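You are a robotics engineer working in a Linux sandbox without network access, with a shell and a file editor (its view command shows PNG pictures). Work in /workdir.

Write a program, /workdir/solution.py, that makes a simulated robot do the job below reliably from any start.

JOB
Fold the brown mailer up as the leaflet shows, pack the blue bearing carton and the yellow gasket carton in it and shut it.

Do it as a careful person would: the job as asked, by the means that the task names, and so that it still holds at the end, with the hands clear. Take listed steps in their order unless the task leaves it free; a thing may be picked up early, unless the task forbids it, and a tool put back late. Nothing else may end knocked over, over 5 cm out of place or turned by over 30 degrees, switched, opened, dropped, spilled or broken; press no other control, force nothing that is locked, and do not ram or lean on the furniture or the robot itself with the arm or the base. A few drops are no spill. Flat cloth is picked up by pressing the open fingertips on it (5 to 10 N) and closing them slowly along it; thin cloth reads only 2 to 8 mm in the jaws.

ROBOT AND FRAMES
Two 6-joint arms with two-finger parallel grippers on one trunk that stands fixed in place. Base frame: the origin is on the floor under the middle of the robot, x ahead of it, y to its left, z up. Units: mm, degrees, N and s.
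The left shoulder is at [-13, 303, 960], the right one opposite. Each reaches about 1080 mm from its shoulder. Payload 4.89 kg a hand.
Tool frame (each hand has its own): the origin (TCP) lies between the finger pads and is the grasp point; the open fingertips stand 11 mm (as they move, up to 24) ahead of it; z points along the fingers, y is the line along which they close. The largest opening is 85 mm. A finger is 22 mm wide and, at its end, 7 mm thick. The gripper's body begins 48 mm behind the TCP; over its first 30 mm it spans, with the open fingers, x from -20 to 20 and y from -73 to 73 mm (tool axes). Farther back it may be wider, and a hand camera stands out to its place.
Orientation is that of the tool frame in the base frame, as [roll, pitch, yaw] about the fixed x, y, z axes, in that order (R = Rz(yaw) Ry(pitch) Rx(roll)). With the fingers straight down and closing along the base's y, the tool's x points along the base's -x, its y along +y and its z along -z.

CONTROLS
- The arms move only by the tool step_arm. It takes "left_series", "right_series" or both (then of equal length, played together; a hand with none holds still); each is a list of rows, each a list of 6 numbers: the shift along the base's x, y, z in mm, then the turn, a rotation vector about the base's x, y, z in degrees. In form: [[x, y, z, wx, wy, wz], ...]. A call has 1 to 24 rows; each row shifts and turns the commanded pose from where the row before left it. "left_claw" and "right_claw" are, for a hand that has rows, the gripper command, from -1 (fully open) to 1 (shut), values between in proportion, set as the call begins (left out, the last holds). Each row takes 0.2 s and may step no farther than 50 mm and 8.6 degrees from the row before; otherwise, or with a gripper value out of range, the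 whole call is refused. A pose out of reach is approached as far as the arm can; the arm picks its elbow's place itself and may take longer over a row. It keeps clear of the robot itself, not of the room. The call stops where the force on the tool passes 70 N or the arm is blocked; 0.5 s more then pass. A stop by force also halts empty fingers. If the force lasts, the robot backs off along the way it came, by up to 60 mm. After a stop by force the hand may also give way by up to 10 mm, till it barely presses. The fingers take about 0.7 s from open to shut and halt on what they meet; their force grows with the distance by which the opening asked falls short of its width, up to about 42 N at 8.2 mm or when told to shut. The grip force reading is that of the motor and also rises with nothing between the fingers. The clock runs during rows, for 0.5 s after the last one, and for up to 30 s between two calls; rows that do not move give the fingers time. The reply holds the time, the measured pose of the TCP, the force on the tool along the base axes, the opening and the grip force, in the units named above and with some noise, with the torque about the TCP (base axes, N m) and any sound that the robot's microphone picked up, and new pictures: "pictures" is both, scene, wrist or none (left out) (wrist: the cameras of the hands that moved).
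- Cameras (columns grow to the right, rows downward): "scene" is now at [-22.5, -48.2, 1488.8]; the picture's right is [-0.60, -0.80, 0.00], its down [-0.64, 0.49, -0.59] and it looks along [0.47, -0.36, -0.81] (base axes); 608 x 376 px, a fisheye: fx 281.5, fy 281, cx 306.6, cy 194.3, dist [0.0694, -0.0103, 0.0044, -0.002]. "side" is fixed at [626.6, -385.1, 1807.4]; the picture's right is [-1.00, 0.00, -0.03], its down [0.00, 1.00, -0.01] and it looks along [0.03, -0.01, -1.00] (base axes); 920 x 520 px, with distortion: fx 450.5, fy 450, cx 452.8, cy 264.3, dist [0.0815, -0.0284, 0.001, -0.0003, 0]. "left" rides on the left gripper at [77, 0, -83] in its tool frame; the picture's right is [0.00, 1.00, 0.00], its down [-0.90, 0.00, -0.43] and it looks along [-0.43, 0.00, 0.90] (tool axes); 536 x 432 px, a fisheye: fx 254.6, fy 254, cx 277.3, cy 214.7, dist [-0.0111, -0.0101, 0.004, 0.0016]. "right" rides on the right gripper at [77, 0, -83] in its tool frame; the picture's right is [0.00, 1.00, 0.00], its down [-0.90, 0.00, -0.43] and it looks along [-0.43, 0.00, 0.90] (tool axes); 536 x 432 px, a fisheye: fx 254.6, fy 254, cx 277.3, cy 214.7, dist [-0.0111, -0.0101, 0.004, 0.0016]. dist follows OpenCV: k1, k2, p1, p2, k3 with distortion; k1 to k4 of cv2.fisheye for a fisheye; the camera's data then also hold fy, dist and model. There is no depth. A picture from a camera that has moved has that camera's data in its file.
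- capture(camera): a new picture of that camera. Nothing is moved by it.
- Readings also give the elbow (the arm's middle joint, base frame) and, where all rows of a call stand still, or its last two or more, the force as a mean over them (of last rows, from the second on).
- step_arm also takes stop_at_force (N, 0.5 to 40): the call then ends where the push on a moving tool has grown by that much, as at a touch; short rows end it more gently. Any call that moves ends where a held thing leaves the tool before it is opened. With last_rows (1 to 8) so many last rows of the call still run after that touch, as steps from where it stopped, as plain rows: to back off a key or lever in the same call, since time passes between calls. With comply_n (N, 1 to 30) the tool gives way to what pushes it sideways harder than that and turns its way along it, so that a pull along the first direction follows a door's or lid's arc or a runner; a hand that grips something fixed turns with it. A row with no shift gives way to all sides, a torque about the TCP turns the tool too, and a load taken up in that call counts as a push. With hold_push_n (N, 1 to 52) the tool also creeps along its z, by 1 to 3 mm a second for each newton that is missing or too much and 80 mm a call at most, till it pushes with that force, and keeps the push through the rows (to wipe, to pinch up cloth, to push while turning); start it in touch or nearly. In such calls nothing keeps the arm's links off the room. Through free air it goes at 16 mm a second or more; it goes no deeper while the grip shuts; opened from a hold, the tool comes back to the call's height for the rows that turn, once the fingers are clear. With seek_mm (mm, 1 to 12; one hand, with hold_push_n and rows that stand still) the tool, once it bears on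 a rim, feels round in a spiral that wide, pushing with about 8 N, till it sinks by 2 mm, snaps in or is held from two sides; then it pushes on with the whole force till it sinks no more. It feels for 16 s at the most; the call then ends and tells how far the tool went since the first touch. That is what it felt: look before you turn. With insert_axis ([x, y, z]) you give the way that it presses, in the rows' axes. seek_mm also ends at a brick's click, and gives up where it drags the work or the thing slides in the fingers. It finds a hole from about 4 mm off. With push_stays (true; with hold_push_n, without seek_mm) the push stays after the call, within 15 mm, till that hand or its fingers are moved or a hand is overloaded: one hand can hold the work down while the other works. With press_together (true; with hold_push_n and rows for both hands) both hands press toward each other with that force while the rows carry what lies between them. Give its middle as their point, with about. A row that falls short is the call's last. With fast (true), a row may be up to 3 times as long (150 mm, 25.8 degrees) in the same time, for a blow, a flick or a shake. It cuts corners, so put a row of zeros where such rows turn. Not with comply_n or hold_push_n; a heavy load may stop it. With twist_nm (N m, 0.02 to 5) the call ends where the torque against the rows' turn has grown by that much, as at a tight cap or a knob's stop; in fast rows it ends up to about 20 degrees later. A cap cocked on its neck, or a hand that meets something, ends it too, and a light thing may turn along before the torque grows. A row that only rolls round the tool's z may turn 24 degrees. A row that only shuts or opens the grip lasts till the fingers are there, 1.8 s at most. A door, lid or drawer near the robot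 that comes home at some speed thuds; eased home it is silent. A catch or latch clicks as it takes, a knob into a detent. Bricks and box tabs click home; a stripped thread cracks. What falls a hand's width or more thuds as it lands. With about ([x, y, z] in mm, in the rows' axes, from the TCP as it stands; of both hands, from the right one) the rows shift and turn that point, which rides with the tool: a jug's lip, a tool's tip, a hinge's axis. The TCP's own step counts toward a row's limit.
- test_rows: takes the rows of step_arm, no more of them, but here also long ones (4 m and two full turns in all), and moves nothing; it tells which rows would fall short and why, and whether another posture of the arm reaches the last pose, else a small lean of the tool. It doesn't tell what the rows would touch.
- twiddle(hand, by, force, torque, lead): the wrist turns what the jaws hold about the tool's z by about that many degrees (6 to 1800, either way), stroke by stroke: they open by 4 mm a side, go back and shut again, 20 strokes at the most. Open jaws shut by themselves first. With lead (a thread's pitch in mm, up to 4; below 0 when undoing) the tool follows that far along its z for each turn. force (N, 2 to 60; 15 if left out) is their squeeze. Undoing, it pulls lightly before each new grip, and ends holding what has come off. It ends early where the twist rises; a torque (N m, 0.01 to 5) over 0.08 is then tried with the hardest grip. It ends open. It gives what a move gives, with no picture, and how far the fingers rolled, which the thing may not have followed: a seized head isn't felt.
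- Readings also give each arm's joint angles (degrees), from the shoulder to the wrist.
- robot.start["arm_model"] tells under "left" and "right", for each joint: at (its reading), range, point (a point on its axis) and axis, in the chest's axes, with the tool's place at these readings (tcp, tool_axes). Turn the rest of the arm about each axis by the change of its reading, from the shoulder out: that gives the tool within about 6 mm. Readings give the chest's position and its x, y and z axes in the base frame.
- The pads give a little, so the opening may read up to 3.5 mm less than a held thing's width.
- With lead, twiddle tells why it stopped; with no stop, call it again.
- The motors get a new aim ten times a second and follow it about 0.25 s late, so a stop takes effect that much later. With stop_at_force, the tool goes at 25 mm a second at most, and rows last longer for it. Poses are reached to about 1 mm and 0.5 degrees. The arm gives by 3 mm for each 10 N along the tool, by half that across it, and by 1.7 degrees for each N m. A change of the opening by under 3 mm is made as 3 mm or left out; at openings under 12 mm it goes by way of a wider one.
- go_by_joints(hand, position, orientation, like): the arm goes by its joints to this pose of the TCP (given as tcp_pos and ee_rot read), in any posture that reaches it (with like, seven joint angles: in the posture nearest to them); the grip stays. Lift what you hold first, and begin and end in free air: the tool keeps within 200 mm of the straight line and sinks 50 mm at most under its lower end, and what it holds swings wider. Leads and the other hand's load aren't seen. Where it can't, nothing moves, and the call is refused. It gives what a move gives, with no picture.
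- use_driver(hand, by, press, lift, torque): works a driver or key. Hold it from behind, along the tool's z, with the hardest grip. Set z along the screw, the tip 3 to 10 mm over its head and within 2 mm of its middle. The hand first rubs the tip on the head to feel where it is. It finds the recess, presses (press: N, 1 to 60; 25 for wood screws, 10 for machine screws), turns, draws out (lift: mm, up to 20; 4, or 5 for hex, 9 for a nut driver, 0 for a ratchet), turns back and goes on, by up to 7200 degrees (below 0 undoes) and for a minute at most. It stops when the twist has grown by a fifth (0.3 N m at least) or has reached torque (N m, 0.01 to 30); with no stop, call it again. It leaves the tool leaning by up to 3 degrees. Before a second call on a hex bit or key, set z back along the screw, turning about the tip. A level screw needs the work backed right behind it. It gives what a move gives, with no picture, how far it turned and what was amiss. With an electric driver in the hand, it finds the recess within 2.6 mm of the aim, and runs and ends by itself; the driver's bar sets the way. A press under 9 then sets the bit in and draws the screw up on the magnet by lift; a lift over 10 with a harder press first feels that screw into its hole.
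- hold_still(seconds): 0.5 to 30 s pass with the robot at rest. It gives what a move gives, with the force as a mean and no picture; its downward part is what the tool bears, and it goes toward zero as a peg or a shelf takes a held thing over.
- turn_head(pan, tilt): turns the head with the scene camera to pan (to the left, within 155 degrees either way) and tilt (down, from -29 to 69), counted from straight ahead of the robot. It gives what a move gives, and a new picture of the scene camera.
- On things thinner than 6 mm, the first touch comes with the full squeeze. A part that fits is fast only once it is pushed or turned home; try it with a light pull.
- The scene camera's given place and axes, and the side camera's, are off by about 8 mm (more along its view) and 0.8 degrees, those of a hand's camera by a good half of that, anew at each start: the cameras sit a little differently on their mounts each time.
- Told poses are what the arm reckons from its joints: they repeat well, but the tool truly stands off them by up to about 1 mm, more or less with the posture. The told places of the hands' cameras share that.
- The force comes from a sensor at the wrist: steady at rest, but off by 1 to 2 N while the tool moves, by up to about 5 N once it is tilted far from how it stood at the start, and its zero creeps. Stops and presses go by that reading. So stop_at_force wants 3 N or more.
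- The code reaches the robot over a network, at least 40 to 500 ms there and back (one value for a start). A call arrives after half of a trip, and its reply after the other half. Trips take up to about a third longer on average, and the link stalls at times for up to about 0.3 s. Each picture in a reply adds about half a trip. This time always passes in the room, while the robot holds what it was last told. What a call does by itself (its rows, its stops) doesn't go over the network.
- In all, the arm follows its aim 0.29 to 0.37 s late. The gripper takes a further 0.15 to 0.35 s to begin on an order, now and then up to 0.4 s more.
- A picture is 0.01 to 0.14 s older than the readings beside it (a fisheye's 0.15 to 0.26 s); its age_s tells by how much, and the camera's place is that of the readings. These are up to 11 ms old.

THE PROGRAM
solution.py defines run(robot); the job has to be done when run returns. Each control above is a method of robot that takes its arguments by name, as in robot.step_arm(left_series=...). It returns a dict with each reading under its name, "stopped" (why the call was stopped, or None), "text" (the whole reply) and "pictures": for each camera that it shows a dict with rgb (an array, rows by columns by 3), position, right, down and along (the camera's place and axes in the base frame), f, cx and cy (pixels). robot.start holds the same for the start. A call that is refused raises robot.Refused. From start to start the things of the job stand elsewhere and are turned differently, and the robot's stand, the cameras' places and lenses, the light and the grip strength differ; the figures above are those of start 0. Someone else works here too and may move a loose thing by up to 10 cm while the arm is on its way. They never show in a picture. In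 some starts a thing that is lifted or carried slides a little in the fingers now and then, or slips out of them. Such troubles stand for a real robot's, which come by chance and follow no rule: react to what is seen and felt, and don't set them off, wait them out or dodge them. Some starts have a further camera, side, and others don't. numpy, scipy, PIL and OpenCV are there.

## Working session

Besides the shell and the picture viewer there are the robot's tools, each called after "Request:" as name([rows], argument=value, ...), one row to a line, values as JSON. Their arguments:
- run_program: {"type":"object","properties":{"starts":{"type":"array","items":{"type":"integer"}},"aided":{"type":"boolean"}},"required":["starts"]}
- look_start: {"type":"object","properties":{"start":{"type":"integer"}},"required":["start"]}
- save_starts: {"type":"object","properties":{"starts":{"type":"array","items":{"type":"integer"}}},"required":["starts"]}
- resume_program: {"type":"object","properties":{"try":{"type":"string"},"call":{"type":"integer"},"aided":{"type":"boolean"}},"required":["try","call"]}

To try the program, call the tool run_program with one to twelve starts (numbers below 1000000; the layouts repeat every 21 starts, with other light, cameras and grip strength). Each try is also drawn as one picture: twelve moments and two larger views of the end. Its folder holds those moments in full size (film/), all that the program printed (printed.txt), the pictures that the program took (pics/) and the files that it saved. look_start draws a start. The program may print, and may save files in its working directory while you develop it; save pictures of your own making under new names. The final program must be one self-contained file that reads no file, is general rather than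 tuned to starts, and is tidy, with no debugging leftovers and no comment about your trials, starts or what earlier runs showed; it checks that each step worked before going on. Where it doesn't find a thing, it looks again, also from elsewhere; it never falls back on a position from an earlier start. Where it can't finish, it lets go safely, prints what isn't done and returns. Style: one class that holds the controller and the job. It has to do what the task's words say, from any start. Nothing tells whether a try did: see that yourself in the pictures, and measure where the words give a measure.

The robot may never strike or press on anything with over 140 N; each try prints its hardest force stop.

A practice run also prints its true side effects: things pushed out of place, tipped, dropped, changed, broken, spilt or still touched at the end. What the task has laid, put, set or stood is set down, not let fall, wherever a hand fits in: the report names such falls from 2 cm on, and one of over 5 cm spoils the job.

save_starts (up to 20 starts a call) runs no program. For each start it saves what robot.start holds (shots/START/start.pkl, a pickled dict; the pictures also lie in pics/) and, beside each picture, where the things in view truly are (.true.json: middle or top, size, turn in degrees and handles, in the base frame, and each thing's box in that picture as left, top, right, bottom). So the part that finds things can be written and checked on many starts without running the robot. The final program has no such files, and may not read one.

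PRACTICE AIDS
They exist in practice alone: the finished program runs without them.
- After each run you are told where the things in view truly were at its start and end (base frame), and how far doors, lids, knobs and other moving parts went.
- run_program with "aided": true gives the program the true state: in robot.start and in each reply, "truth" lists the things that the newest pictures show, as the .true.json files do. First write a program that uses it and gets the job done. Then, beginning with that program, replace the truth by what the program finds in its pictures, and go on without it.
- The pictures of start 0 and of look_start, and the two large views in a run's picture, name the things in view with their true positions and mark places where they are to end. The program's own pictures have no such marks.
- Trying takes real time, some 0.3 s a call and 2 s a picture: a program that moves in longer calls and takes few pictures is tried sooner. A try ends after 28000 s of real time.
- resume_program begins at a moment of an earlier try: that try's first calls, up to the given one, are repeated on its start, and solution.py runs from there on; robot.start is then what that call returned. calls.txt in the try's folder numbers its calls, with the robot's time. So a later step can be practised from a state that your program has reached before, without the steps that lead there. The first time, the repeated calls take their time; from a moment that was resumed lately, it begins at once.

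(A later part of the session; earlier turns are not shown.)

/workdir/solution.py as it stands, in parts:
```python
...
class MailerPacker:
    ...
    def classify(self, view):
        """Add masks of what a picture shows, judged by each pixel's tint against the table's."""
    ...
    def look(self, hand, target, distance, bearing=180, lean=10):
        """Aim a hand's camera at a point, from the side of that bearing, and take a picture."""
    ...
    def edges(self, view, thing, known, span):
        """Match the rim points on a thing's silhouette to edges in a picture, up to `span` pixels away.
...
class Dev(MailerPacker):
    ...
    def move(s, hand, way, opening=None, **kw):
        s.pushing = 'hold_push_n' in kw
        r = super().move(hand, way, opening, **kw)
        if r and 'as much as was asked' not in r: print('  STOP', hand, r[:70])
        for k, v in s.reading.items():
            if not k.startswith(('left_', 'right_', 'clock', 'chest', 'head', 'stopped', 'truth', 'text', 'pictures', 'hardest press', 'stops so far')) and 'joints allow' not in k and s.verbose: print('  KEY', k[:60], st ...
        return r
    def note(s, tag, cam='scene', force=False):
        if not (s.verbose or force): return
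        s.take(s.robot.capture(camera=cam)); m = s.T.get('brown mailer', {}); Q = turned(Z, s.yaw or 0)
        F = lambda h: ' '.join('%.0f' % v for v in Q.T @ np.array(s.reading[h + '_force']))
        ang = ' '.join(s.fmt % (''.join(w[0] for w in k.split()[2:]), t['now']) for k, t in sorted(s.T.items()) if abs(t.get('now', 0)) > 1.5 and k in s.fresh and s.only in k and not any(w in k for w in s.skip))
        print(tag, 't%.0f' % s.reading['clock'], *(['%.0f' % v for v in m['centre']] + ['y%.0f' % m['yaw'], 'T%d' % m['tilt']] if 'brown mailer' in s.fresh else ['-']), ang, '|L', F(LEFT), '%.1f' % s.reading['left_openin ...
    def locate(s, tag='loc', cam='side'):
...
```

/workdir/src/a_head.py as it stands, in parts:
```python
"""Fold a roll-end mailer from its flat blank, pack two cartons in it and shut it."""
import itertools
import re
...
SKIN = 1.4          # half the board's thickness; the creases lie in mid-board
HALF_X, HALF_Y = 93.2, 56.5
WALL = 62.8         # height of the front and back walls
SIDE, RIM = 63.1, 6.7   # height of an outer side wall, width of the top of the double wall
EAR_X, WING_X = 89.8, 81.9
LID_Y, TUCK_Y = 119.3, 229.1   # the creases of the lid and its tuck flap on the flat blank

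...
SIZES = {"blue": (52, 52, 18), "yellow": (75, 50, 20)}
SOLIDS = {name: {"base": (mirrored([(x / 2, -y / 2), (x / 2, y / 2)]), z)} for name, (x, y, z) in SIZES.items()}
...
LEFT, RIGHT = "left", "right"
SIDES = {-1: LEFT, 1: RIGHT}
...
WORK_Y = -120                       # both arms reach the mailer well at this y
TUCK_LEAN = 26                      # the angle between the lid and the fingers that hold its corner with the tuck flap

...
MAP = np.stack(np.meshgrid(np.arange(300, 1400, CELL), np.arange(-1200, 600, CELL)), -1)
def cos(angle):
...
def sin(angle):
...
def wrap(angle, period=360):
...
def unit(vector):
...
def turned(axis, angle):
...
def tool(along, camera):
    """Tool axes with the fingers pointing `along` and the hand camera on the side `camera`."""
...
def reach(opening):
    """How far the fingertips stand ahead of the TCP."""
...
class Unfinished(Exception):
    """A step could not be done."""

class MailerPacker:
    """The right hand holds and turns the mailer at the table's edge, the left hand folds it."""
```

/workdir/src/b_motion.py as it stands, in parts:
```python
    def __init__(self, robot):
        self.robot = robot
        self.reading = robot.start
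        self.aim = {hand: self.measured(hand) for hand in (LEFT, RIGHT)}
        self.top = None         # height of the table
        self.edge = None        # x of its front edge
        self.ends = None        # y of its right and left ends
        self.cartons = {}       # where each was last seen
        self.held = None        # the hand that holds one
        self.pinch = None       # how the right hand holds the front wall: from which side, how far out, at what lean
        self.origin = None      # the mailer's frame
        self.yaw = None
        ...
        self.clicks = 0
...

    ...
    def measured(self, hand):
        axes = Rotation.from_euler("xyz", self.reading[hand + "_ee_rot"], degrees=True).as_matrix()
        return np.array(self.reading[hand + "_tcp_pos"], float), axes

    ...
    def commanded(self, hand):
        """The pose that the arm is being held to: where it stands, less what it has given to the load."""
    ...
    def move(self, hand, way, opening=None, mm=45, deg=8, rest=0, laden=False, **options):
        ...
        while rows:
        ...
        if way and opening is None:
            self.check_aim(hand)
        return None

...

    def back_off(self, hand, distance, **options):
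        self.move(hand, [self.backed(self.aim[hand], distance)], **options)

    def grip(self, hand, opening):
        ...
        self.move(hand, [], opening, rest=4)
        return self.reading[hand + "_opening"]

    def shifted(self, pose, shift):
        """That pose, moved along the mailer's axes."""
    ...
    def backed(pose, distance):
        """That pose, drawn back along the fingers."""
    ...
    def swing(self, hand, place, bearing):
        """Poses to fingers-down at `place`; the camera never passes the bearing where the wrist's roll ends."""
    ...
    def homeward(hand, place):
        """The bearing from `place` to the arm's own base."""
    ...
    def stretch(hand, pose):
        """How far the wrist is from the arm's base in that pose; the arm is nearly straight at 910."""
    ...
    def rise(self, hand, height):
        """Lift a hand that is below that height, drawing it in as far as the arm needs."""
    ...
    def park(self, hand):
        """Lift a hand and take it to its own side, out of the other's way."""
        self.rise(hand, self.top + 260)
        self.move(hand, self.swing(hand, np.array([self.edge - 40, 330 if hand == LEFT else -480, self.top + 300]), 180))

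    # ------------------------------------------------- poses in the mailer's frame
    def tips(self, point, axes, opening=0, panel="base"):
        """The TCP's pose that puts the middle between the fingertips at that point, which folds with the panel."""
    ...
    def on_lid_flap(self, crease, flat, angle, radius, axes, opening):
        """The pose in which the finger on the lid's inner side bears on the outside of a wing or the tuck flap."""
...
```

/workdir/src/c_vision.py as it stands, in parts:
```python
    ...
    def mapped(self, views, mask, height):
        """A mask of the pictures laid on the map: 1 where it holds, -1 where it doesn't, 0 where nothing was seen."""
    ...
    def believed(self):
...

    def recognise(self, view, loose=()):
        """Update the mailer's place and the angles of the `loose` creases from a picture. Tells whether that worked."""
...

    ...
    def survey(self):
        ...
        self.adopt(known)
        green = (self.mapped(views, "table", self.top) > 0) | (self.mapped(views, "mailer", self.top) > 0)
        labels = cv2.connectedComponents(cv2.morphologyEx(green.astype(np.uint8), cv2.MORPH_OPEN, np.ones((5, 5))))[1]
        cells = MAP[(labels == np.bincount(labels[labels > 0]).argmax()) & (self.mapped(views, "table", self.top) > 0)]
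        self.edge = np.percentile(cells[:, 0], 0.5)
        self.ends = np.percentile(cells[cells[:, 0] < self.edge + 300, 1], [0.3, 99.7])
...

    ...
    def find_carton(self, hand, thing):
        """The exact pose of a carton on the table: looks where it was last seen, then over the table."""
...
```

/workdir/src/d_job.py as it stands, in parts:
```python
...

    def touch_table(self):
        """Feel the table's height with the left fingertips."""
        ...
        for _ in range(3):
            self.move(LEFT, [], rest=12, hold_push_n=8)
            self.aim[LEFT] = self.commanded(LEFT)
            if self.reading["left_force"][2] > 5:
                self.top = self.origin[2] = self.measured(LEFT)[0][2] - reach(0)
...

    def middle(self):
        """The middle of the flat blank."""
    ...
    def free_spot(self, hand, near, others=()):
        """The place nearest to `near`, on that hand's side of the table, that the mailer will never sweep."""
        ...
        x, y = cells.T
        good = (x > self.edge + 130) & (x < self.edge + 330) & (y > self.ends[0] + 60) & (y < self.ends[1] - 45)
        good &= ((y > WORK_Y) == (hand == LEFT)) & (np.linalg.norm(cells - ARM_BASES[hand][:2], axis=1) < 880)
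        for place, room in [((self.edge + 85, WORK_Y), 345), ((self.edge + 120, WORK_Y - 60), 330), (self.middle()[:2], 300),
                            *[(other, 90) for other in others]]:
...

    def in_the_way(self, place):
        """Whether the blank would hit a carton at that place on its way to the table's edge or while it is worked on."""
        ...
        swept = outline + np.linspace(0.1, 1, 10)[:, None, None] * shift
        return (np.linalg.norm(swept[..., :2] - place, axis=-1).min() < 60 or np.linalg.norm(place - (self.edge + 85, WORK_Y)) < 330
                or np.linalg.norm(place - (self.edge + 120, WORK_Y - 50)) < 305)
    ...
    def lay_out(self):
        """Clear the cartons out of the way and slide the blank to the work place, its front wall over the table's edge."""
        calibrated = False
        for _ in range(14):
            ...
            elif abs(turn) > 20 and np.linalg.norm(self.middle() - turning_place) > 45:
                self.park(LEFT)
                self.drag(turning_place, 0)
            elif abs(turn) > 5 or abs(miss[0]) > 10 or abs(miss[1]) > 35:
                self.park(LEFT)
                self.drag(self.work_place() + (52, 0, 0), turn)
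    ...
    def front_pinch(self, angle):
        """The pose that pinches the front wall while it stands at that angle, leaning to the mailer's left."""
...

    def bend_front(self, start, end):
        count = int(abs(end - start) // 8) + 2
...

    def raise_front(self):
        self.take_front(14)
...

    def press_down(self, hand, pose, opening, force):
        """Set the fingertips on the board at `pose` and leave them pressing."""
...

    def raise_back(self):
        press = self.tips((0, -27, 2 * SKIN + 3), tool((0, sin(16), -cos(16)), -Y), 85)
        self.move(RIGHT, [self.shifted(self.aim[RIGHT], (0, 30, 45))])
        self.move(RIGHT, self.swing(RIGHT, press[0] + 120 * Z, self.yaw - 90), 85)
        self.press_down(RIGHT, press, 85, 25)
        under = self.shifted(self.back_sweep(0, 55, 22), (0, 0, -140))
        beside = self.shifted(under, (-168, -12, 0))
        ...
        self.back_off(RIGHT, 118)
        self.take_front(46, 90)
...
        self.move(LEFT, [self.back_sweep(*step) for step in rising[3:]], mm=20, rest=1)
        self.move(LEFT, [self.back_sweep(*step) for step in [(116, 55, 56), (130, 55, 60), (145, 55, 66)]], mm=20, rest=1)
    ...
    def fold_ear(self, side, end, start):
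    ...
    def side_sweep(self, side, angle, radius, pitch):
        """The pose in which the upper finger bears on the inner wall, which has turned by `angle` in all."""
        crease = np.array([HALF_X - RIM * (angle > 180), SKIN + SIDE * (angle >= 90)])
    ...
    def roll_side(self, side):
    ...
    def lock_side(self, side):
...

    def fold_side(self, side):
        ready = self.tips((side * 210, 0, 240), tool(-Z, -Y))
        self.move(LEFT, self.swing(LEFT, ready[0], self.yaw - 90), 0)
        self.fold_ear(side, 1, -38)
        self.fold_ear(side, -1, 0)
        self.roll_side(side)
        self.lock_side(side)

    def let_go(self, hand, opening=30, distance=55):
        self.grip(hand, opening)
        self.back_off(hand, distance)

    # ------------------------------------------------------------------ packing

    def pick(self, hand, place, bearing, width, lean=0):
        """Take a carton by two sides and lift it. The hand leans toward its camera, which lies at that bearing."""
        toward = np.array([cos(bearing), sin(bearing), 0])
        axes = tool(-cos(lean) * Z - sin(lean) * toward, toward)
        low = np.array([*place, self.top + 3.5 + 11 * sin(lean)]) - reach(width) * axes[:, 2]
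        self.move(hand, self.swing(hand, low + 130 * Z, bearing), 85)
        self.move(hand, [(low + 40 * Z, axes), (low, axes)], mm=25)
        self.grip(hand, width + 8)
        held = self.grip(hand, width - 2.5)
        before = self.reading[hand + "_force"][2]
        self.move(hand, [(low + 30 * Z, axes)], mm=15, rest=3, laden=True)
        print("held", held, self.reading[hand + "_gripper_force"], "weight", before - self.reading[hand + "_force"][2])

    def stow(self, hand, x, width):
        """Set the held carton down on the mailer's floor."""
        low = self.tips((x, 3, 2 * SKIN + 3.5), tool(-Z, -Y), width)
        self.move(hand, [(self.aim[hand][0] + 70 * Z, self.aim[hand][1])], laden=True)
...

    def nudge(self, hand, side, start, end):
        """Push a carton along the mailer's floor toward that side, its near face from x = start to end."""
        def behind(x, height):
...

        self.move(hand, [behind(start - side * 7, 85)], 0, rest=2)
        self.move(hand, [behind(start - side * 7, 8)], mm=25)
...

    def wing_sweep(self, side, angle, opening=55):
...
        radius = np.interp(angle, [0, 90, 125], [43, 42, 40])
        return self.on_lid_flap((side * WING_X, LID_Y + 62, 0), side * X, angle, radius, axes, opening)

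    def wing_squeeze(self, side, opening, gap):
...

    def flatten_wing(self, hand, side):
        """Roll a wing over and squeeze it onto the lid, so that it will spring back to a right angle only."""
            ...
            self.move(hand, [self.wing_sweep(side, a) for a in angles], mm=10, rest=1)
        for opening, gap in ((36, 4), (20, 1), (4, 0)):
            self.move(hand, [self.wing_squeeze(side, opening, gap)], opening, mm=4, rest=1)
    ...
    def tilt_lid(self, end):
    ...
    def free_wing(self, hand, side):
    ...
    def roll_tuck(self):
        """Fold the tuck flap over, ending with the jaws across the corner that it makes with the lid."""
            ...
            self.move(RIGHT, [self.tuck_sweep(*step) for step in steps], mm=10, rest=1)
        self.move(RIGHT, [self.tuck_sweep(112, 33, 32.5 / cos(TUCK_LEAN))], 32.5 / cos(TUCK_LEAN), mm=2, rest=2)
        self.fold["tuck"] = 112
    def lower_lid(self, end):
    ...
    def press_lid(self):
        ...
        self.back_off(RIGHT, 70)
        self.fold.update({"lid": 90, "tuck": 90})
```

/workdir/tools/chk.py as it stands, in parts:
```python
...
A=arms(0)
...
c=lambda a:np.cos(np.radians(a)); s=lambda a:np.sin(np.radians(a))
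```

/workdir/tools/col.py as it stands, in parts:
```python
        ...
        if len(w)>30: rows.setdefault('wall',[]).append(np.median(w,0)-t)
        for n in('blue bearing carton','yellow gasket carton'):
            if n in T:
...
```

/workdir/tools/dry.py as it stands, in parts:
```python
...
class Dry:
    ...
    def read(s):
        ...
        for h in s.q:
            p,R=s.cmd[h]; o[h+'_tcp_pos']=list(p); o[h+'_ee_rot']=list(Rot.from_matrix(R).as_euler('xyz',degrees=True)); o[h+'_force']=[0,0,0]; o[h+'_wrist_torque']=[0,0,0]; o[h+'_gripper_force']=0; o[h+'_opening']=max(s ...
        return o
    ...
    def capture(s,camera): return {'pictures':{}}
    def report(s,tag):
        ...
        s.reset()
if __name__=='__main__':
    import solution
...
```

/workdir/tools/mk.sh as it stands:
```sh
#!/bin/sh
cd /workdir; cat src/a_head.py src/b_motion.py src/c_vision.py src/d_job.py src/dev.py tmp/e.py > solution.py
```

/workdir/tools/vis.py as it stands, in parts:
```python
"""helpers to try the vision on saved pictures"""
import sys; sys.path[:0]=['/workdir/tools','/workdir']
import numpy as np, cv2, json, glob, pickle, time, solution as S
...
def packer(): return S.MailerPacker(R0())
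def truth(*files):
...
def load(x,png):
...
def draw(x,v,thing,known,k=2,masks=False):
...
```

```bash
cd /workdir; python3 - <<'E'
d=open('src/d_job.py').read()
def swap(start,end,new):
    global d
    i=d.index(start); j=d.index(end,i+1) if end else len(d)
    d=d[:i]+new+d[j:]
swap('    def bend_front','    def press_down','''    def bend_front(self, end):
        """Turn the pinched front wall about its crease."""
        turn = end - self.fold["front"]
        crease = self.origin + turned(Z, self.yaw) @ (0, -HALF_Y, SKIN)
        place, axes = self.aim[RIGHT]
        spins = [turned(turned(Z, self.yaw) @ -X, angle) for angle in np.linspace(0, turn, int(abs(turn) // 8) + 2)[1:]]
        self.move(RIGHT, [(crease + spin @ (place - crease), spin @ axes) for spin in spins])
        self.fold["front"] = end

    def take_front(self, pinch, height):
        """Pinch the front wall with the right hand, coming from that height. Tells whether the jaws hold it."""
        self.pinch, self.fold["front"] = pinch, max(self.fold.get("front", 0), 14)
        pose = self.front_pinch(self.fold["front"])
        clear = self.backed(pose, 48)
        self.move(RIGHT, self.swing(RIGHT, clear[0] + height * Z, self.yaw + 90 - 90 * pinch[0]), 44)
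        self.move(RIGHT, [(clear[0] + height / 2 * Z, clear[1]), clear])
        if not self.move(RIGHT, [pose], mm=20) and 1 < self.grip(RIGHT, 0) < 6:
            return True
        self.let_go(RIGHT, 44)
        return False

    def retake_front(self, pinch, height, loose):
        for _ in range(3):
            self.locate(RIGHT, 190, loose, lean=25)
            if self.take_front(pinch, height):
                return
        raise Unfinished("the front wall could not be pinched")

    def raise_front(self):
        for _ in range(3):
            self.lay_out()
            if self.take_front(OVER_LEFT, 170):
                break
            self.fold["front"] = 0
            self.locate(RIGHT, distance=400, ahead=52)
        else:
            raise Unfinished("the front wall could not be pinched")
        self.bend_front(100)
        self.bend_front(90)
        self.carry_mailer((self.edge + 78, WORK_Y), (54 - self.yaw) % 360)
        self.bend_front(47)
        self.let_go(RIGHT)

''')
d=d.replace('''        press = self.tips((0, -27, 2 * SKIN + 3), tool((0, sin(16), -cos(16)), -Y), 85)
        self.move(RIGHT, [self.shifted(self.aim[RIGHT], (0, 30, 45))])
''','''        self.move(RIGHT, [self.shifted(self.aim[RIGHT], (0, 30, 45))])
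        self.locate(RIGHT, 250, ["front"], 350)
        press = self.tips((0, -27, 2 * SKIN + 3), tool((0, sin(16), -cos(16)), -Y), 85)
''')
d=d.replace('''        self.take_front(46, 90)
        self.bend_front(46, 34)
''','''        self.fold["back"] = 48
        if not self.take_front(OVER_LEFT, 90):
            self.retake_front(OVER_LEFT, 90, ["front", "back", "lid"])
        self.bend_front(34)
''')
d=d.replace('''        self.park(LEFT)
        self.bend_front(34, 91)
        self.fold.update({"front": 90, "back": 87, "lid": -6, "left back ear": -35, "right back ear": -35})
''','''        self.park(LEFT)
        self.bend_front(91)
        self.fold.update({"back": 87, "lid": -6, "tuck": -3, "left back ear": -35, "right back ear": -35})
''')
swap('    def fold_side','    # ------------------------------------------------------------------ packing','''    def fold_side(self, side):
        name = SIDES[side]
        outward = self.yaw + 90 - 90 * side
        self.locate(LEFT, outward, ["back", "lid", "tuck", name + " back ear"], 400, 42)
        ready = self.tips((side * 210, 0, 240), tool(-Z, -Y))
        self.move(LEFT, self.swing(LEFT, ready[0], self.yaw - 90), 0)
        self.fold_ear(side, 1, self.fold[name + " back ear"] - 3)
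        self.fold_ear(side, -1, 0)
        self.fold.update({name + " back ear": 90, name + " front ear": 90})
        self.locate(LEFT, outward, ["back", "lid", "tuck"], 400, 42)
        self.move(LEFT, self.swing(LEFT, ready[0], self.yaw - 90))
        self.roll_side(side)
        self.lock_side(side)
        self.park(LEFT)

    def fold_sides(self):
        self.carry_mailer((self.edge + 100, WORK_Y), 140 - self.yaw)
        self.fold_side(1)
        self.carry_mailer((self.edge + 100, WORK_Y), -45 - self.yaw)
        self.let_go(RIGHT)
        self.retake_front(OVER_RIGHT, 60, ["lid", "tuck"])
        self.fold_side(-1)
        self.carry_mailer((self.edge + self.LX, self.LY), self.LYAW - self.yaw)
        self.let_go(RIGHT)

    def let_go(self, hand, opening=30):
        self.grip(hand, opening)
        self.move(hand, [self.backed(self.aim[hand], 48)], mm=20)

''')
swap('    def pick','    def nudge','''    def hand_for(self, thing):
        return LEFT if (self.cartons[thing][1] > -220 if thing in self.cartons else thing == "blue") else RIGHT

    def grasp(self, hand, thing, known):
        """The pose, width and lean for taking a carton: across its short way and upright, as far as the arm reaches."""
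        options = []
        for quarter, lean in itertools.product(range(4), range(0, 36, 3)):
            bearing, width = known["yaw"] + 90 * quarter, SIZES[thing][1 - quarter % 2]
            toward = np.array([cos(bearing), sin(bearing), 0])
            axes = tool(-cos(lean) * Z - sin(lean) * toward, toward)
            place = np.array([known["x"], known["y"], self.top + 3.5 + 11 * sin(lean)]) - reach(width) * axes[:, 2]
            roll = abs(wrap(bearing - self.homeward(hand, place)))
            if self.stretch(hand, (place + 60 * Z, axes)) < 905 and roll < 140:
                options.append((lean + 100 * (width > 60) + roll / 60, (place, axes), width, lean))
        if not options:
            raise Unfinished(f"the {thing} carton is out of reach")
        return min(options, key=lambda option: option[0])[1:]

    def pick(self, hand, thing, known):
        """Take a carton from the table. Gives the pose in which it was gripped, and its pose."""
        for _ in range(4):
            (place, axes), width, _ = self.grasp(hand, thing, known)
            bearing = np.degrees(np.arctan2(axes[1, 0], axes[0, 0]))
            self.move(hand, self.swing(hand, place + 100 * Z, bearing)[:-1] + [(place + 55 * Z, axes)], 85, rest=2)
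            seen = self.fit_carton(self.picture(hand), thing, (known["x"], known["y"]), self.top)
            if not seen or np.hypot(seen["x"] - known["x"], seen["y"] - known["y"]) > 20:
                known = self.find_carton(hand, thing)
                continue
            known = {**seen, "yaw": known["yaw"] + wrap(seen["yaw"] - known["yaw"], 90)}
            low, width, _ = self.grasp(hand, thing, known)
            if np.trace(low[1].T @ axes) < 2.9:
                continue
            self.move(hand, [(low[0] + 35 * Z, low[1])])
            if not self.move(hand, [low], mm=5, stop_at_force=6):
                self.grip(hand, min(width + 8, 85))
                if abs(self.grip(hand, width - 2.7) - width) < 1.8:
                    self.held = hand, width
                    self.carry([(low[0] + 12 * Z, low[1])])
                    return low, known
            self.grip(hand, 85)
            self.move(hand, [(low[0] + 60 * Z, low[1])])
            known = self.find_carton(hand, thing)
        raise Unfinished(f"the {thing} carton could not be taken")

    def carry(self, way, mm=30, **options):
        """Move the hand that holds a carton, and make sure that it still does."""
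        hand, width = self.held
        stopped = self.move(hand, way, mm=mm, laden=True, **options)
        if self.reading[hand + "_opening"] < width - 1.9 or "left the tool" in str(stopped):
            self.held = None
            self.grip(hand, width + 6)
            self.rise(hand, self.top + 130)
            raise Slipped("a carton slipped out of the fingers")
        return stopped

    def set_down(self, depth):
        """Lower the held carton till it stands, by that much at most, and open the jaws a little."""
        hand, width = self.held
        place, axes = self.aim[hand]
        self.move(hand, [(place - depth * Z, axes)], mm=2, laden=True, stop_at_force=3)
        self.grip(hand, min(width + 6, 85))
        self.held = None

    def set_aside(self, thing):
        """Move a carton to a free place that its hand reaches upright, unless it lies at such a place."""
        hand = self.hand_for(thing)
        self.park(RIGHT if hand == LEFT else LEFT)
        known = self.find_carton(hand, thing)
        _, width, lean = self.grasp(hand, thing, known)
        if not (self.in_the_way(self.cartons[thing]) or lean or width > 60):
            return
        with contextlib.suppress(Slipped):
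            (place, axes), known = self.pick(hand, thing, known)
            start = np.array([known["x"], known["y"], 0])
            goal = self.free_spot(hand, start[:2], [other for name, other in self.cartons.items() if name != thing])
            turn = wrap(self.homeward(hand, goal) - np.degrees(np.arctan2(axes[1, 0], axes[0, 0])))
            turn *= self.held[1] < 60
            self.carry([(start + k * (np.r_[goal, 0] - start) + turned(Z, k * turn) @ (place - start) + 12 * Z, turned(Z, k * turn) @ axes)
                        for k in (0.25, 0.5, 0.75, 1)])
            self.set_down(15)
            self.cartons[thing] = goal
            self.grip(hand, 85)
            self.rise(hand, self.top + 100)

    def stow(self, x):
        """Set the held carton down on the mailer's floor. It travels low over the table till it is beside the mailer."""
        hand, width = self.held
        side = -1 if hand == LEFT else 1
        beside = self.tips((side * 200, -12, 15), tool(-Z, -Y), width)
        self.carry(self.swing(hand, beside[0], self.yaw - 90))
        self.carry([self.shifted(beside, (0, 0, 70)), self.tips((x, -12, 85), tool(-Z, -Y), width)], rest=2)
        view = self.picture(hand)
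        if not self.recognise(view):
            self.locate(hand, self.yaw - 90, distance=300, lean=20, ahead=0)
        low = self.tips((x, 3, 2 * SKIN + 3.5), tool(-Z, -Y), width)
        self.carry([self.shifted(low, (0, -8, 80)), self.backed(low, 65), self.backed(low, 12)], 20)
        self.set_down(15)
        self.move(hand, [self.backed(low, 75), self.shifted(low, (0, -12, 100))], mm=25)

    def inspect(self, hand, thing):
        """The x and y of a carton's corners in the mailer's frame, or None if it isn't seen in there."""
        view = self.locate(hand, self.yaw - 90, ["lid", "tuck"], 290, 14, 0)
        place = self.spot(view, thing)
        if place is None or np.linalg.norm(place - self.origin[:2]) > 90:
            return None
        known = self.fit_carton(view, thing, place, self.top + 2 * SKIN)
        if known is None:
            return None
        corners = np.c_[SOLIDS[thing]["base"][0], np.zeros(4)] @ turned(Z, known["yaw"]).T + (known["x"], known["y"], 0)
        return ((corners - self.origin) @ turned(Z, self.yaw))[:, :2]

    def pack(self, thing, x):
        """Put a carton in the mailer; gives its corners there."""
        for _ in range(4):
            hand = self.hand_for(thing)
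            self.park(RIGHT if hand == LEFT else LEFT)
            known = self.find_carton(hand, thing)
            _, width, lean = self.grasp(hand, thing, known)
            if lean or width > 60:
                self.set_aside(thing)
                continue
            with contextlib.suppress(Slipped):
                self.pick(hand, thing, known)
                self.stow(x)
            corners = self.inspect(hand, thing)
            if corners is not None:
                return corners
        raise Unfinished(f"the {thing} carton could not be put in")

    def pack_both(self):
        """The jaws fit in only near the middle, so the first carton is pushed aside for the second."""
        self.locate(RIGHT, self.yaw - 90, ["lid", "tuck"], 300, 20, 0)
        corners = self.pack("blue", 17)
        hand = self.hand_for("blue")
        for _ in range(3):
            if corners is None or corners[:, 0].max() > 64:
                break
            self.nudge(hand, 1, corners[:, 0].min(), corners[:, 0].min() + 67 - corners[:, 0].max())
            corners = self.inspect(hand, "blue")
        if corners is None or corners[:, 0].min() < 8:
            raise Unfinished("the blue carton leaves no room for the yellow one")
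        self.pack("yellow", -21)

''')
d=d.replace('''        self.move(hand, [behind(start - side * 7, 85)], 0, rest=2)''','''        self.move(hand, [self.shifted(behind(start - side * 7, 110), (0, -12, 0)), behind(start - side * 7, 85)], 0, rest=2)''')
swap('    def wing_sweep','    def wing_sweep_dummy' if 0 else '    def wing_squeeze','''    def wing_sweep(self, side, angle, opening=55):
        axes = tool((-side * cos(33), -sin(33), 0), Y)
        radius = np.interp(angle, [0, 90, 125], [43, 42, 40])
        return self.on_lid_flap((side * WING_X, LID_Y + 62, 0), side * X, angle, radius, axes, opening)

''')
d=d.replace('def flatten_wing(self, hand, side):','def flatten_wing(self, hand, side, shut):').replace('((36, 4), (20, 1), (4, 0))','((36, 4), (20, 1), (shut, 0))')
d=d.replace('112','TUCK').replace('32.5 / cos','32 / cos')
d=d.replace('''        self.fold.update({"lid": 90, "tuck": 90})
''','''        self.fold.update({"lid": 90, "tuck": 90})

    def shut(self):
        self.park(LEFT)
        self.retake_front(OVER_RIGHT, 60, ["lid", "tuck", "left wing", "right wing"])
        self.flatten_wing(LEFT, -1, 4)
        self.tilt_lid(self.LTILT)
        self.let_go(RIGHT)
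        self.flatten_wing(RIGHT, 1, 12)
        self.free_wing(RIGHT, 1)
        self.roll_tuck()
        self.free_wing(LEFT, -1)
        self.park(LEFT)
        self.lower_lid(68)
        self.press_lid()
        self.locate(RIGHT, self.yaw - 40, ["lid"], 260, 40, 0)

    # ------------------------------------------------------------------ the job

    def work(self):
        self.survey()
        self.touch_table()
        self.raise_front()
        self.raise_back()
        self.fold_sides()
        self.pack_both()
        self.shut()
        self.park(RIGHT)
''')
open('src/d_job.py','w').write(d)
a=open('src/a_head.py').read()
a=a.replace('import itertools','import contextlib\nimport itertools')
a=a.replace('''TUCK_LEAN = 26 ''','''OVER_LEFT, OVER_RIGHT = (-1, 48, 21), (1, 36, 28)   # pinches on the front wall: side, x, lean to that side
TUCK = 115                          # the tuck flap's angle as it enters the mailer
TUCK_LEAN = 26 ''')
a=a.replace('''class MailerPacker''','''class Slipped(Unfinished):
    """A carton has left the fingers."""


class MailerPacker''')
open('src/a_head.py','w').write(a)
b=open('src/b_motion.py').read()
b=b.replace('''        self.rise(hand, self.top + 260)
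        self.move(hand, self.swing(hand, np.array([self.edge - 40, 330 if hand == LEFT else -480, self.top + 300]), 180))
''','''        rest = np.array([self.edge - 40, 330 if hand == LEFT else -540, self.top + 300])
        if np.linalg.norm(self.aim[hand][0] - rest) > 20:
            self.rise(hand, self.top + 260)
            self.move(hand, self.swing(hand, rest, 180))
''')
open('src/b_motion.py','w').write(b)
E
cat > src/dev.py <<'E'

np.set_printoptions(precision=1, suppress=True, linewidth=200)
import os, sys
NAMES = {'blue': 'blue bearing carton', 'yellow': 'yellow gasket carton', 'mailer': 'brown mailer'}
def short(n): return ''.join(w[0] for w in n.split())
def truename(c): return 'brown mailer ' + {'front': 'front wall', 'back': 'back wall', 'tuck': 'tuck flap'}.get(c, c.replace('wing', 'lid wing').replace('outer', 'outer wall').replace('inner', 'inner wall').replace('top', 'wall top'))
class Dev(MailerPacker):
    """logs; with aided runs, compares with the truth"""
    ENOUGH = 0.5; LX = 70; LY = -90; LYAW = -90; LTILT = 8; notes = (); shots = 0
    def __init__(s, robot):
        super().__init__(robot); s.T = {}; s.fresh = set(); s.pushing = False
        for n in s.notes: s.wrapped(n)
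    def wrapped(s, n):
        f = getattr(s, n)
        def g(*a, **k):
            r = f(*a, **k); s.note(n + str(a or '').replace(' ', '')); return r
        setattr(s, n, g)
    def take(s, o):
        t = o.get('truth') or []
        if isinstance(t, dict): t = t.get('things', t)
        for k in t: s.T[k['name']] = k
        s.fresh = {k['name'] for k in t}
    def picture(s, hand):
        o = s.robot.capture(camera=hand); s.take(o); s.shots += 1
        return s.classify({**o['pictures'][hand], 'hand': hand})
    def say(s, *a): print('%3.0f' % s.reading['clock'], *a)
    def who(s):
        f = sys._getframe(2); n = []
        while f: n.append(f.f_code.co_name); f = f.f_back
        return [k for k in n if k not in ('move', 'locate', 'recognise', 'g', 'grip', 'back_off', 'look', 'rise', 'carry', 'check_aim')][0]
    def off(s, thing, k):
        m = s.T.get(NAMES[thing])
        if not m or NAMES[thing] not in s.fresh: return '(%.0f %.0f %.0f)' % (k['x'], k['y'], k['yaw'])
        return '(%.0f %.0f %.0f) err %.1f %.1f %.1f' % (*m['centre'][:2], m['yaw'], k['x'] - m['centre'][0], k['y'] - m['centre'][1], wrap(k['yaw'] - m['yaw'], {'mailer': 360, 'blue': 90, 'yellow': 180}[thing]))
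    def fit(s, views, thing, known, spread, *a):
        r = super().fit(views, thing, known, spread, *a); s.last = r; s.shares = getattr(s, 'shares', []) + ['%.2f' % r[1]]; return r
    def recognise(s, view, loose=()):
        b = s.believed(); s.shares = []; r = super().recognise(view, loose); k = s.believed()
        s.say('#%d' % s.shots, s.who(), view['hand'][0], *s.shares, s.off('mailer', k), 'moved %.1f %.1f %.1f' % (k['x'] - b['x'], k['y'] - b['y'], k['yaw'] - b['yaw']),
              *['%s=%.0f/%.0f' % (short(c), k.get(c, 0), s.T.get(truename(c), {}).get('now', -99) if truename(c) in s.fresh else -99) for c in loose])
        return r
    def fit_carton(s, view, thing, *a):
        s.shares = []; r = super().fit_carton(view, thing, *a); s.say('#%d' % s.shots, s.who(), thing, *s.shares, r and s.off(thing, r)); return r
    def survey(s): super().survey(); s.say('survey top %.1f edge %.0f' % (s.top, s.edge), s.ends, s.off('mailer', s.believed()), s.cartons)
    def touch_table(s): super().touch_table(); s.say('touched %.1f' % s.top)
    def calibrate(s): s.shares = []; super().calibrate(); s.say('calibrated', *s.shares, np.array(list(s.mounts.values())), 'edge %.1f' % s.edge, s.off('mailer', s.believed()))
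    def check_aim(s, hand):
        p, R = s.commanded(hand); q, Q = s.aim[hand]
        a = np.degrees(Rotation.from_matrix(R @ Q.T).magnitude()); d = np.linalg.norm(p - q)
        if (d > 4.5 or a > 3.5) and not s.pushing: s.say('  OFF', s.who(), hand[0], p - q, round(a, 1), np.array(s.reading[hand + '_force']))
        super().check_aim(hand)
    def move(s, hand, way, opening=None, **kw):
        s.pushing = 'hold_push_n' in kw
        r = super().move(hand, way, opening, **kw)
        if r and 'as much as was asked' not in r: s.say('  STOP', s.who(), hand, r[:70])
        for k, v in s.reading.items():
            if not k.startswith(('left_', 'right_', 'clock', 'chest', 'head', 'stopped', 'truth', 'text', 'pictures', 'hardest press', 'stops so far')) and 'joints allow' not in k: s.say('  KEY', s.who(), k[:60], str(v)[:70])
        return r
    def note(s, tag, cam='scene'):
        s.take(s.robot.capture(camera=cam)); m = s.T.get('brown mailer', {}); Q = turned(Z, s.yaw or 0)
        F = lambda h: ' '.join('%.0f' % v for v in Q.T @ np.array(s.reading[h + '_force']))
        ang = ' '.join('%s=%.0f' % (short(k[13:]), t['now']) for k, t in sorted(s.T.items()) if abs(t.get('now', 0)) > 1.5 and k in s.fresh and abs(t['now'] - 90) > .9)
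        s.say(tag, *(['%.0f' % v for v in m['centre']] + ['y%.0f' % m['yaw'], 'T%d' % m['tilt']] if 'brown mailer' in s.fresh else ['-']), ang, '|L', F(LEFT), '%.1f' % s.reading['left_opening'], '|R', F(RIGHT), '%.1f' % s.reading['right_opening'])
E
cat > tools/dry2.py <<'E'
"""kinematic dry run of the whole job with faked sight: python3 tools/dry2.py layout[:edge] ..."""
import sys; sys.path[:0]=['/workdir/tools','/workdir']
from dry import *
import solution as S, glob, json
EDGE=json.load(open('/workdir/tmp/edges.json'))
class Fake(S.MailerPacker):
    ENOUGH=.5; LX=float(os.environ.get('LX',S.Dev.LX)); LY=float(os.environ.get('LY',S.Dev.LY)); LYAW=float(os.environ.get('LYAW',S.Dev.LYAW)); LTILT=float(os.environ.get('LTILT',S.Dev.LTILT))
    def picture(s,hand): return {'hand':hand}
    def recognise(s,v,loose=()): return True
    def notice_cartons(s,v): pass
    def survey(s):
        s.rise('left',1100); s.rise('right',1100)
        for side in S.SIDES: s.look(S.SIDES[side],np.array([800,-260-side*260,750]),470,lean=20)
        m=s.T['brown mailer']; s.top=740.; s.edge=s.robot.edge; s.ends=s.E[1:]; s.origin=np.array([*m['centre'][:2],740.]); s.yaw=m['yaw']
        s.cartons={k:np.array(s.T[S.NAMES[k]]['centre'][:2]) for k in S.SIZES}; s.cy={k:s.T[S.NAMES[k]]['yaw'] for k in S.SIZES}
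    def fit(s,v,t,k,*a): return {**s.mounts,**k},1
    def measure_edge(s,v): pass
    def spot(s,v,t): return s.cartons[t]
    def fit_carton(s,v,t,p,h): return {'x':p[0],'y':p[1],'yaw':s.cy[t]}
    def inspect(s,hand,thing):
        s.locate(hand,s.yaw-90,[],290,14,0); return np.array([[s.cx-26,0],[s.cx+26,0]])
    def stow(s,x): super().stow(x); s.cx=x
    def nudge(s,h,side,a,b): super().nudge(h,side,a,b); s.cx+=b-a
    def set_down(s,d):
        h=s.held[0]; super().set_down(d); R=s.aim[h][1]; s.cy[s.thing]+=np.degrees(np.arctan2(R[1,0],R[0,0]))-s.b0
    def pick(s,h,t,k):
        r=super().pick(h,t,k); R=r[0][1]; s.thing=t; s.b0=np.degrees(np.arctan2(R[1,0],R[0,0])); s.log.append('pick %s lean%.0f w%d'%(t,np.degrees(np.arccos(min(1,-R[2,2]))),s.held[1])); return r
    def grip(s,h,w):
        r=super().grip(h,w)
        if sys._getframe(1).f_code.co_name=='pick' and w<80 and abs(w-round(w))>.1: s.robot.w[h]=w+2.5; s.reading[h+'_opening']=r=w+2.5
        return max(r,2.6)
    def move(s,h,way,opening=None,**k):
        r=super().move(h,way,opening,**k)
        if sys._getframe(1).f_code.co_name=='touch_table' and 'hold_push_n' in k:
            r=super().move(h,[(np.array([*s.aim[h][0][:2],763.5]),s.aim[h][1])]); s.reading['left_force']=[0,0,5.5]
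        return r
    def carry_mailer(s,p,t): s.robot.held=s.aim['right']; super().carry_mailer(p,t); s.robot.held=None
    def drag(s,g,t):
        y=s.yaw; m=s.middle(); super().drag(g,t); d=s.middle()-m; s.origin=s.origin-7*S.unit(d)*min(1,np.linalg.norm(d)/7); s.log.append('drag %.0f/%.0f %.0fmm'%(s.yaw-y,t,np.linalg.norm(d)))
def go(k,edge=None,upto=None,quiet=False):
    T={}
    for f in glob.glob(f'/workdir/shots/{k}/pics/*.true.json'):
        for t in json.load(open(f))['things']: T[t['name']]=t
    E=EDGE[str(k)]; r=Dry(edge or E[0]); st=pickle.load(open(f'/workdir/shots/{k}/start.pkl','rb'))
    for h in r.q: r.cmd[h]=(np.array(st[h+'_tcp_pos']),r.cmd[h][1]); r.q[h]=A[h].ik(*r.cmd[h],np.array(st[h+'_joint angles'])[[0,1,3,4,5,6]],200)[0]
    r.start=r.read(); x=Fake(r); x.T=T; x.E=E; x.log=[]; r.x=x
    for n in('survey','touch_table','lay_out','raise_front','raise_back','fold_sides','pack_both','shut'):
        getattr(x,n)()
        if not quiet: r.report(n)
        if n==upto: break
    if quiet:
        print(k,'edge',r.edge,'t%.0f'%r.t,*['%s err%.0f jump%.0f gap%.0f margin%.0f'%(h[0],-v[0],-v[1],v[3],v[6:].min()) for h,v in r.m.items()],x.log)
    else: print(x.log)
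if __name__=='__main__':
    for a in sys.argv[1:]:
        k,_,e=a.partition(':'); go(int(k),int(e) if e else None,os.environ.get('UPTO'),bool(os.environ.get('Q')))
E
cat > tmp/e.py <<'E'
def run(robot):
    Dev(robot).work()
E
tools/mk.sh; cat > tmp/v2.py <<'E'
from vis import *
out={}
for k in range(21):
    x=packer(); T=truth(*glob.glob(f'shots/{k}/pics/*.true.json')); m=T['brown mailer']
    V={h:load(x,f'shots/{k}/pics/000_{h}.png') for h in('left','right')}
    x.rise=lambda *a:0; x.look=lambda h,*a,**k:V[h]
    x.survey(); out[k]=[round(x.edge),*map(float,x.ends)]
    print(k,round(x.top),out[k],{n:np.round(p-T[S.NAMES[n]]['centre'][:2]) for n,p in x.cartons.items()})
json.dump(out,open('tmp/edges.json','w'))
E
PYTHONPATH=tools:$PYTHONPATH python3 tmp/v2.py
```

```text
0 735 [588, -996.0, 180.0] {'blue': array([  4., -21.]), 'yellow': array([-1.,  5.])}
1 748 [628, -912.0, 236.0] {'blue': array([-21.,  -4.]), 'yellow': array([-10.,   6.])}
2 737 [628, -940.0, 228.0] {}
3 734 [588, -940.0, 252.0] {'blue': array([ 1., -4.]), 'yellow': array([ 4., -4.])}
4 735 [632, -896.0, 304.0] {'blue': array([-22., -24.]), 'yellow': array([ -2., -11.])}
5 741 [588, -884.0, 304.0] {'blue': array([  3., -22.]), 'yellow': array([-5., -9.])}
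6 746 [580, -880.0, 312.0] {'blue': array([-8., -6.]), 'yellow': array([-1.,  1.])}
7 753 [572, -972.0, 196.0] {'blue': array([ -5., -10.])}
8 743 [580, -876.0, 296.0] {'blue': array([-5., -7.]), 'yellow': array([0., 3.])}
9 736 [576, -888.0, 304.0] {'blue': array([  0., -17.]), 'yellow': array([ 0., -9.])}
10 743 [584, -924.0, 260.0] {'blue': array([-5., -4.]), 'yellow': array([-6.,  6.])}
11 737 [588, -892.0, 324.0] {'blue': array([-0.,  1.]), 'yellow': array([ 3., -3.])}
12 755 [620, -876.0, -420.0] {'yellow': array([-1.,  8.])}
13 735 [588, -884.0, 302.5520000000033] {'blue': array([3., 0.]), 'yellow': array([ 5., -5.])}
14 738 [680, -876.0, 296.0] {'blue': array([  1., -16.]), 'yellow': array([ -9., -12.])}
15 744 [588, -864.0, 300.0] {'blue': array([ 2., -6.]), 'yellow': array([ 1., -2.])}
16 746 [632, -932.0, 248.0] {'blue': array([ -7., -15.]), 'yellow': array([-7., -5.])}
17 739 [592, -884.0, 304.0] {'blue': array([ -9., -13.]), 'yellow': array([ 5., -2.])}
18 742 [588, -876.0, 304.0] {'blue': array([-0.,  3.]), 'yellow': array([-1.,  1.])}
19 747 [564, -448.0, 312.0] {'blue': array([-30., -39.])}
20 733 [584, -888.0, 292.0] {'blue': array([-18.,  -7.]), 'yellow': array([-4., -0.])}
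```

```bash
cd /workdir
cat > tmp/v3.py <<'E'
from vis import *
ims=[]
for k in (0,2,12,19):
    x=packer(); V=[load(x,f'shots/{k}/pics/000_{h}.png') for h in('left','right')]
    print(k,x.green,x.light)
    ims.append(np.hstack([draw(x,v,'mailer',None,1,True) for v in V]))
cv2.imwrite('tmp/m.png',cv2.resize(np.vstack([np.hstack(ims[:2]),np.hstack(ims[2:])]),None,fx=.65,fy=.65,interpolation=cv2.INTER_AREA))
E
PYTHONPATH=tools:$PYTHONPATH python3 tmp/v3.py
```

```text
0 {'left': array([-0.1, -0.2]), 'right': array([-0. , -0.2])} {'left': np.float32(4.973095), 'right': np.float32(5.0886426)}
2 {'left': array([-0.1, -0.1]), 'right': array([-0.2, -0.1])} {'left': np.float32(5.1204753), 'right': np.float32(4.9327755)}
12 {'left': array([-0.2, -0.1]), 'right': array([-0.2, -0.1])} {'left': np.float32(4.92853), 'right': np.float32(4.981425)}
19 {'left': array([-0.2, -0.1]), 'right': array([-0.2, -0.1])} {'left': np.float32(5.025457), 'right': np.float32(4.967758)}
```

View /workdir/tmp/m.png

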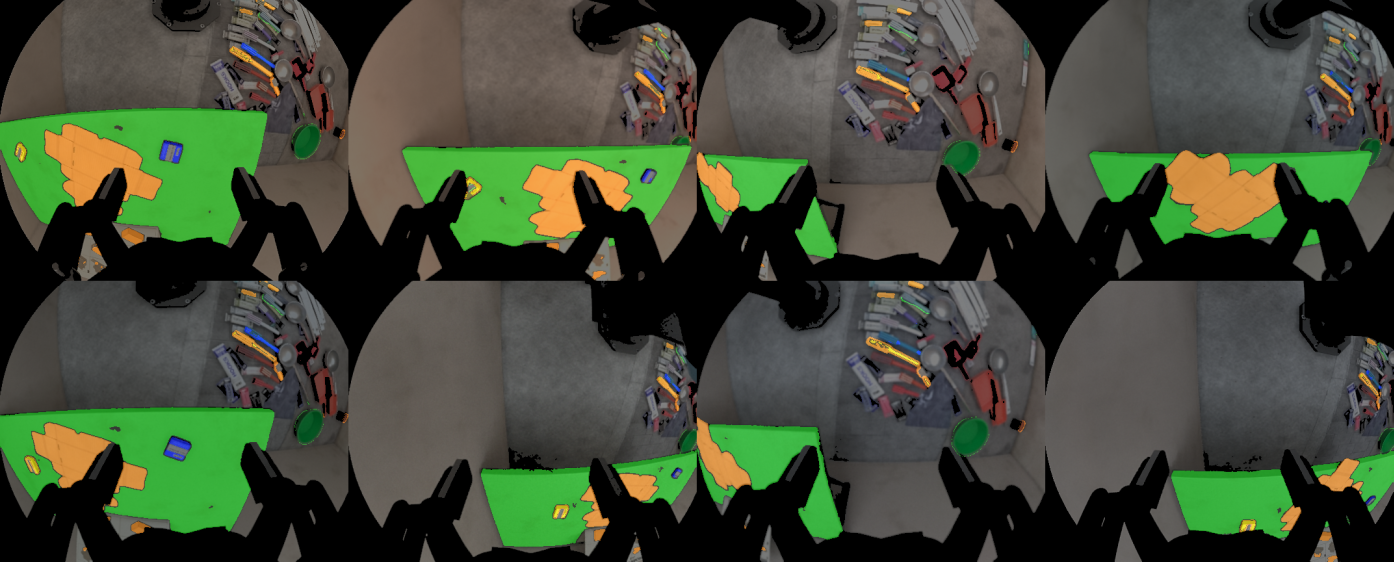

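```bash
cd /workdir; python3 - <<'E'
v=open('src/c_vision.py').read()
i=v.index('        green = (self.mapped(views, "table"'); j=v.index('        self.edge = np.percentile')
v=v[:i]+'''        green = (self.mapped(views, "table", self.top) > 0).astype(np.uint8)
        cells = MAP[cv2.morphologyEx(green, cv2.MORPH_OPEN, np.ones((9, 9))) > 0]
'''+v[j:]
open('src/c_vision.py','w').write(v)
d=open('src/d_job.py').read()
d=d.replace('(x < self.edge + 330)','(x < self.edge + 350)').replace('axis=1) < 880)','axis=1) < 890)').replace('((self.edge + 85, WORK_Y), 345)','((self.edge + 75, WORK_Y), 350)').replace('(self.edge + 85, WORK_Y)) < 330','(self.edge + 75, WORK_Y)) < 335')
open('src/d_job.py','w').write(d)
E
tools/mk.sh; PYTHONPATH=tools:$PYTHONPATH python3 tmp/v2.py | cut -c1-40 | paste - - -; Q=1 UPTO=lay_out python3 tools/dry2.py $(seq 0 20) 2>&1 | tail -40
```

```text
0 735 [588, -996.0, 180.0] {'blue': arra	1 748 [628, -912.0, 236.0] {'blue': arra	2 737 [628, -940.0, 228.0] {}
3 734 [588, -940.0, 252.0] {'blue': arra	4 735 [632, -896.0, 304.0] {'blue': arra	5 741 [588, -884.0, 304.0] {'blue': arra
6 746 [580, -880.0, 312.0] {'blue': arra	7 753 [576, -972.0, 196.0] {'blue': arra	8 743 [584, -876.0, 296.0] {'blue': arra
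9 736 [576, -888.0, 304.0] {'blue': arra	10 743 [584, -920.0, 260.0] {'blue': arr	11 737 [592, -892.0, 324.0] {'blue': arr
12 755 [616, -876.0, 296.0] {'blue': arr	13 735 [588, -884.0, 300.0] {'blue': arr	14 738 [680, -876.0, 296.0] {'blue': arr
15 744 [588, -864.0, 300.0] {'blue': arr	16 746 [632, -928.0, 248.0] {'blue': arr	17 739 [592, -884.0, 304.0] {'blue': arr
18 742 [588, -876.0, 304.0] {'blue': arr	19 747 [564, -888.0, 308.0] {'blue': arr	20 733 [584, -884.0, 290.59999999999854]
Traceback (most recent call last):
  File "/workdir/tools/dry2.py", line 56, in <module>
    k,_,e=a.partition(':'); go(int(k),int(e) if e else None,os.environ.get('UPTO'),bool(os.environ.get('Q')))
                            ~~^^^^^^^^^^^^^^^^^^^^^^^^^^^^^^^^^^^^^^^^^^^^^^^^^^^^^^^^^^^^^^^^^^^^^^^^^^^^^^^
  File "/workdir/tools/dry2.py", line 48, in go
    getattr(x,n)()
    ~~~~~~~~~~~~^^
  File "/workdir/solution.py", line 605, in touch_table
    x, y = self.free_spot(LEFT, (self.edge + 150, 200), list(self.cartons.values()))
           ~~~~~~~~~~~~~~^^^^^^^^^^^^^^^^^^^^^^^^^^^^^^^^^^^^^^^^^^^^^^^^^^^^^^^^^^^
  File "/workdir/solution.py", line 634, in free_spot
    raise Unfinished("there is no free place on the table")
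solution.Unfinished: there is no free place on the table
```

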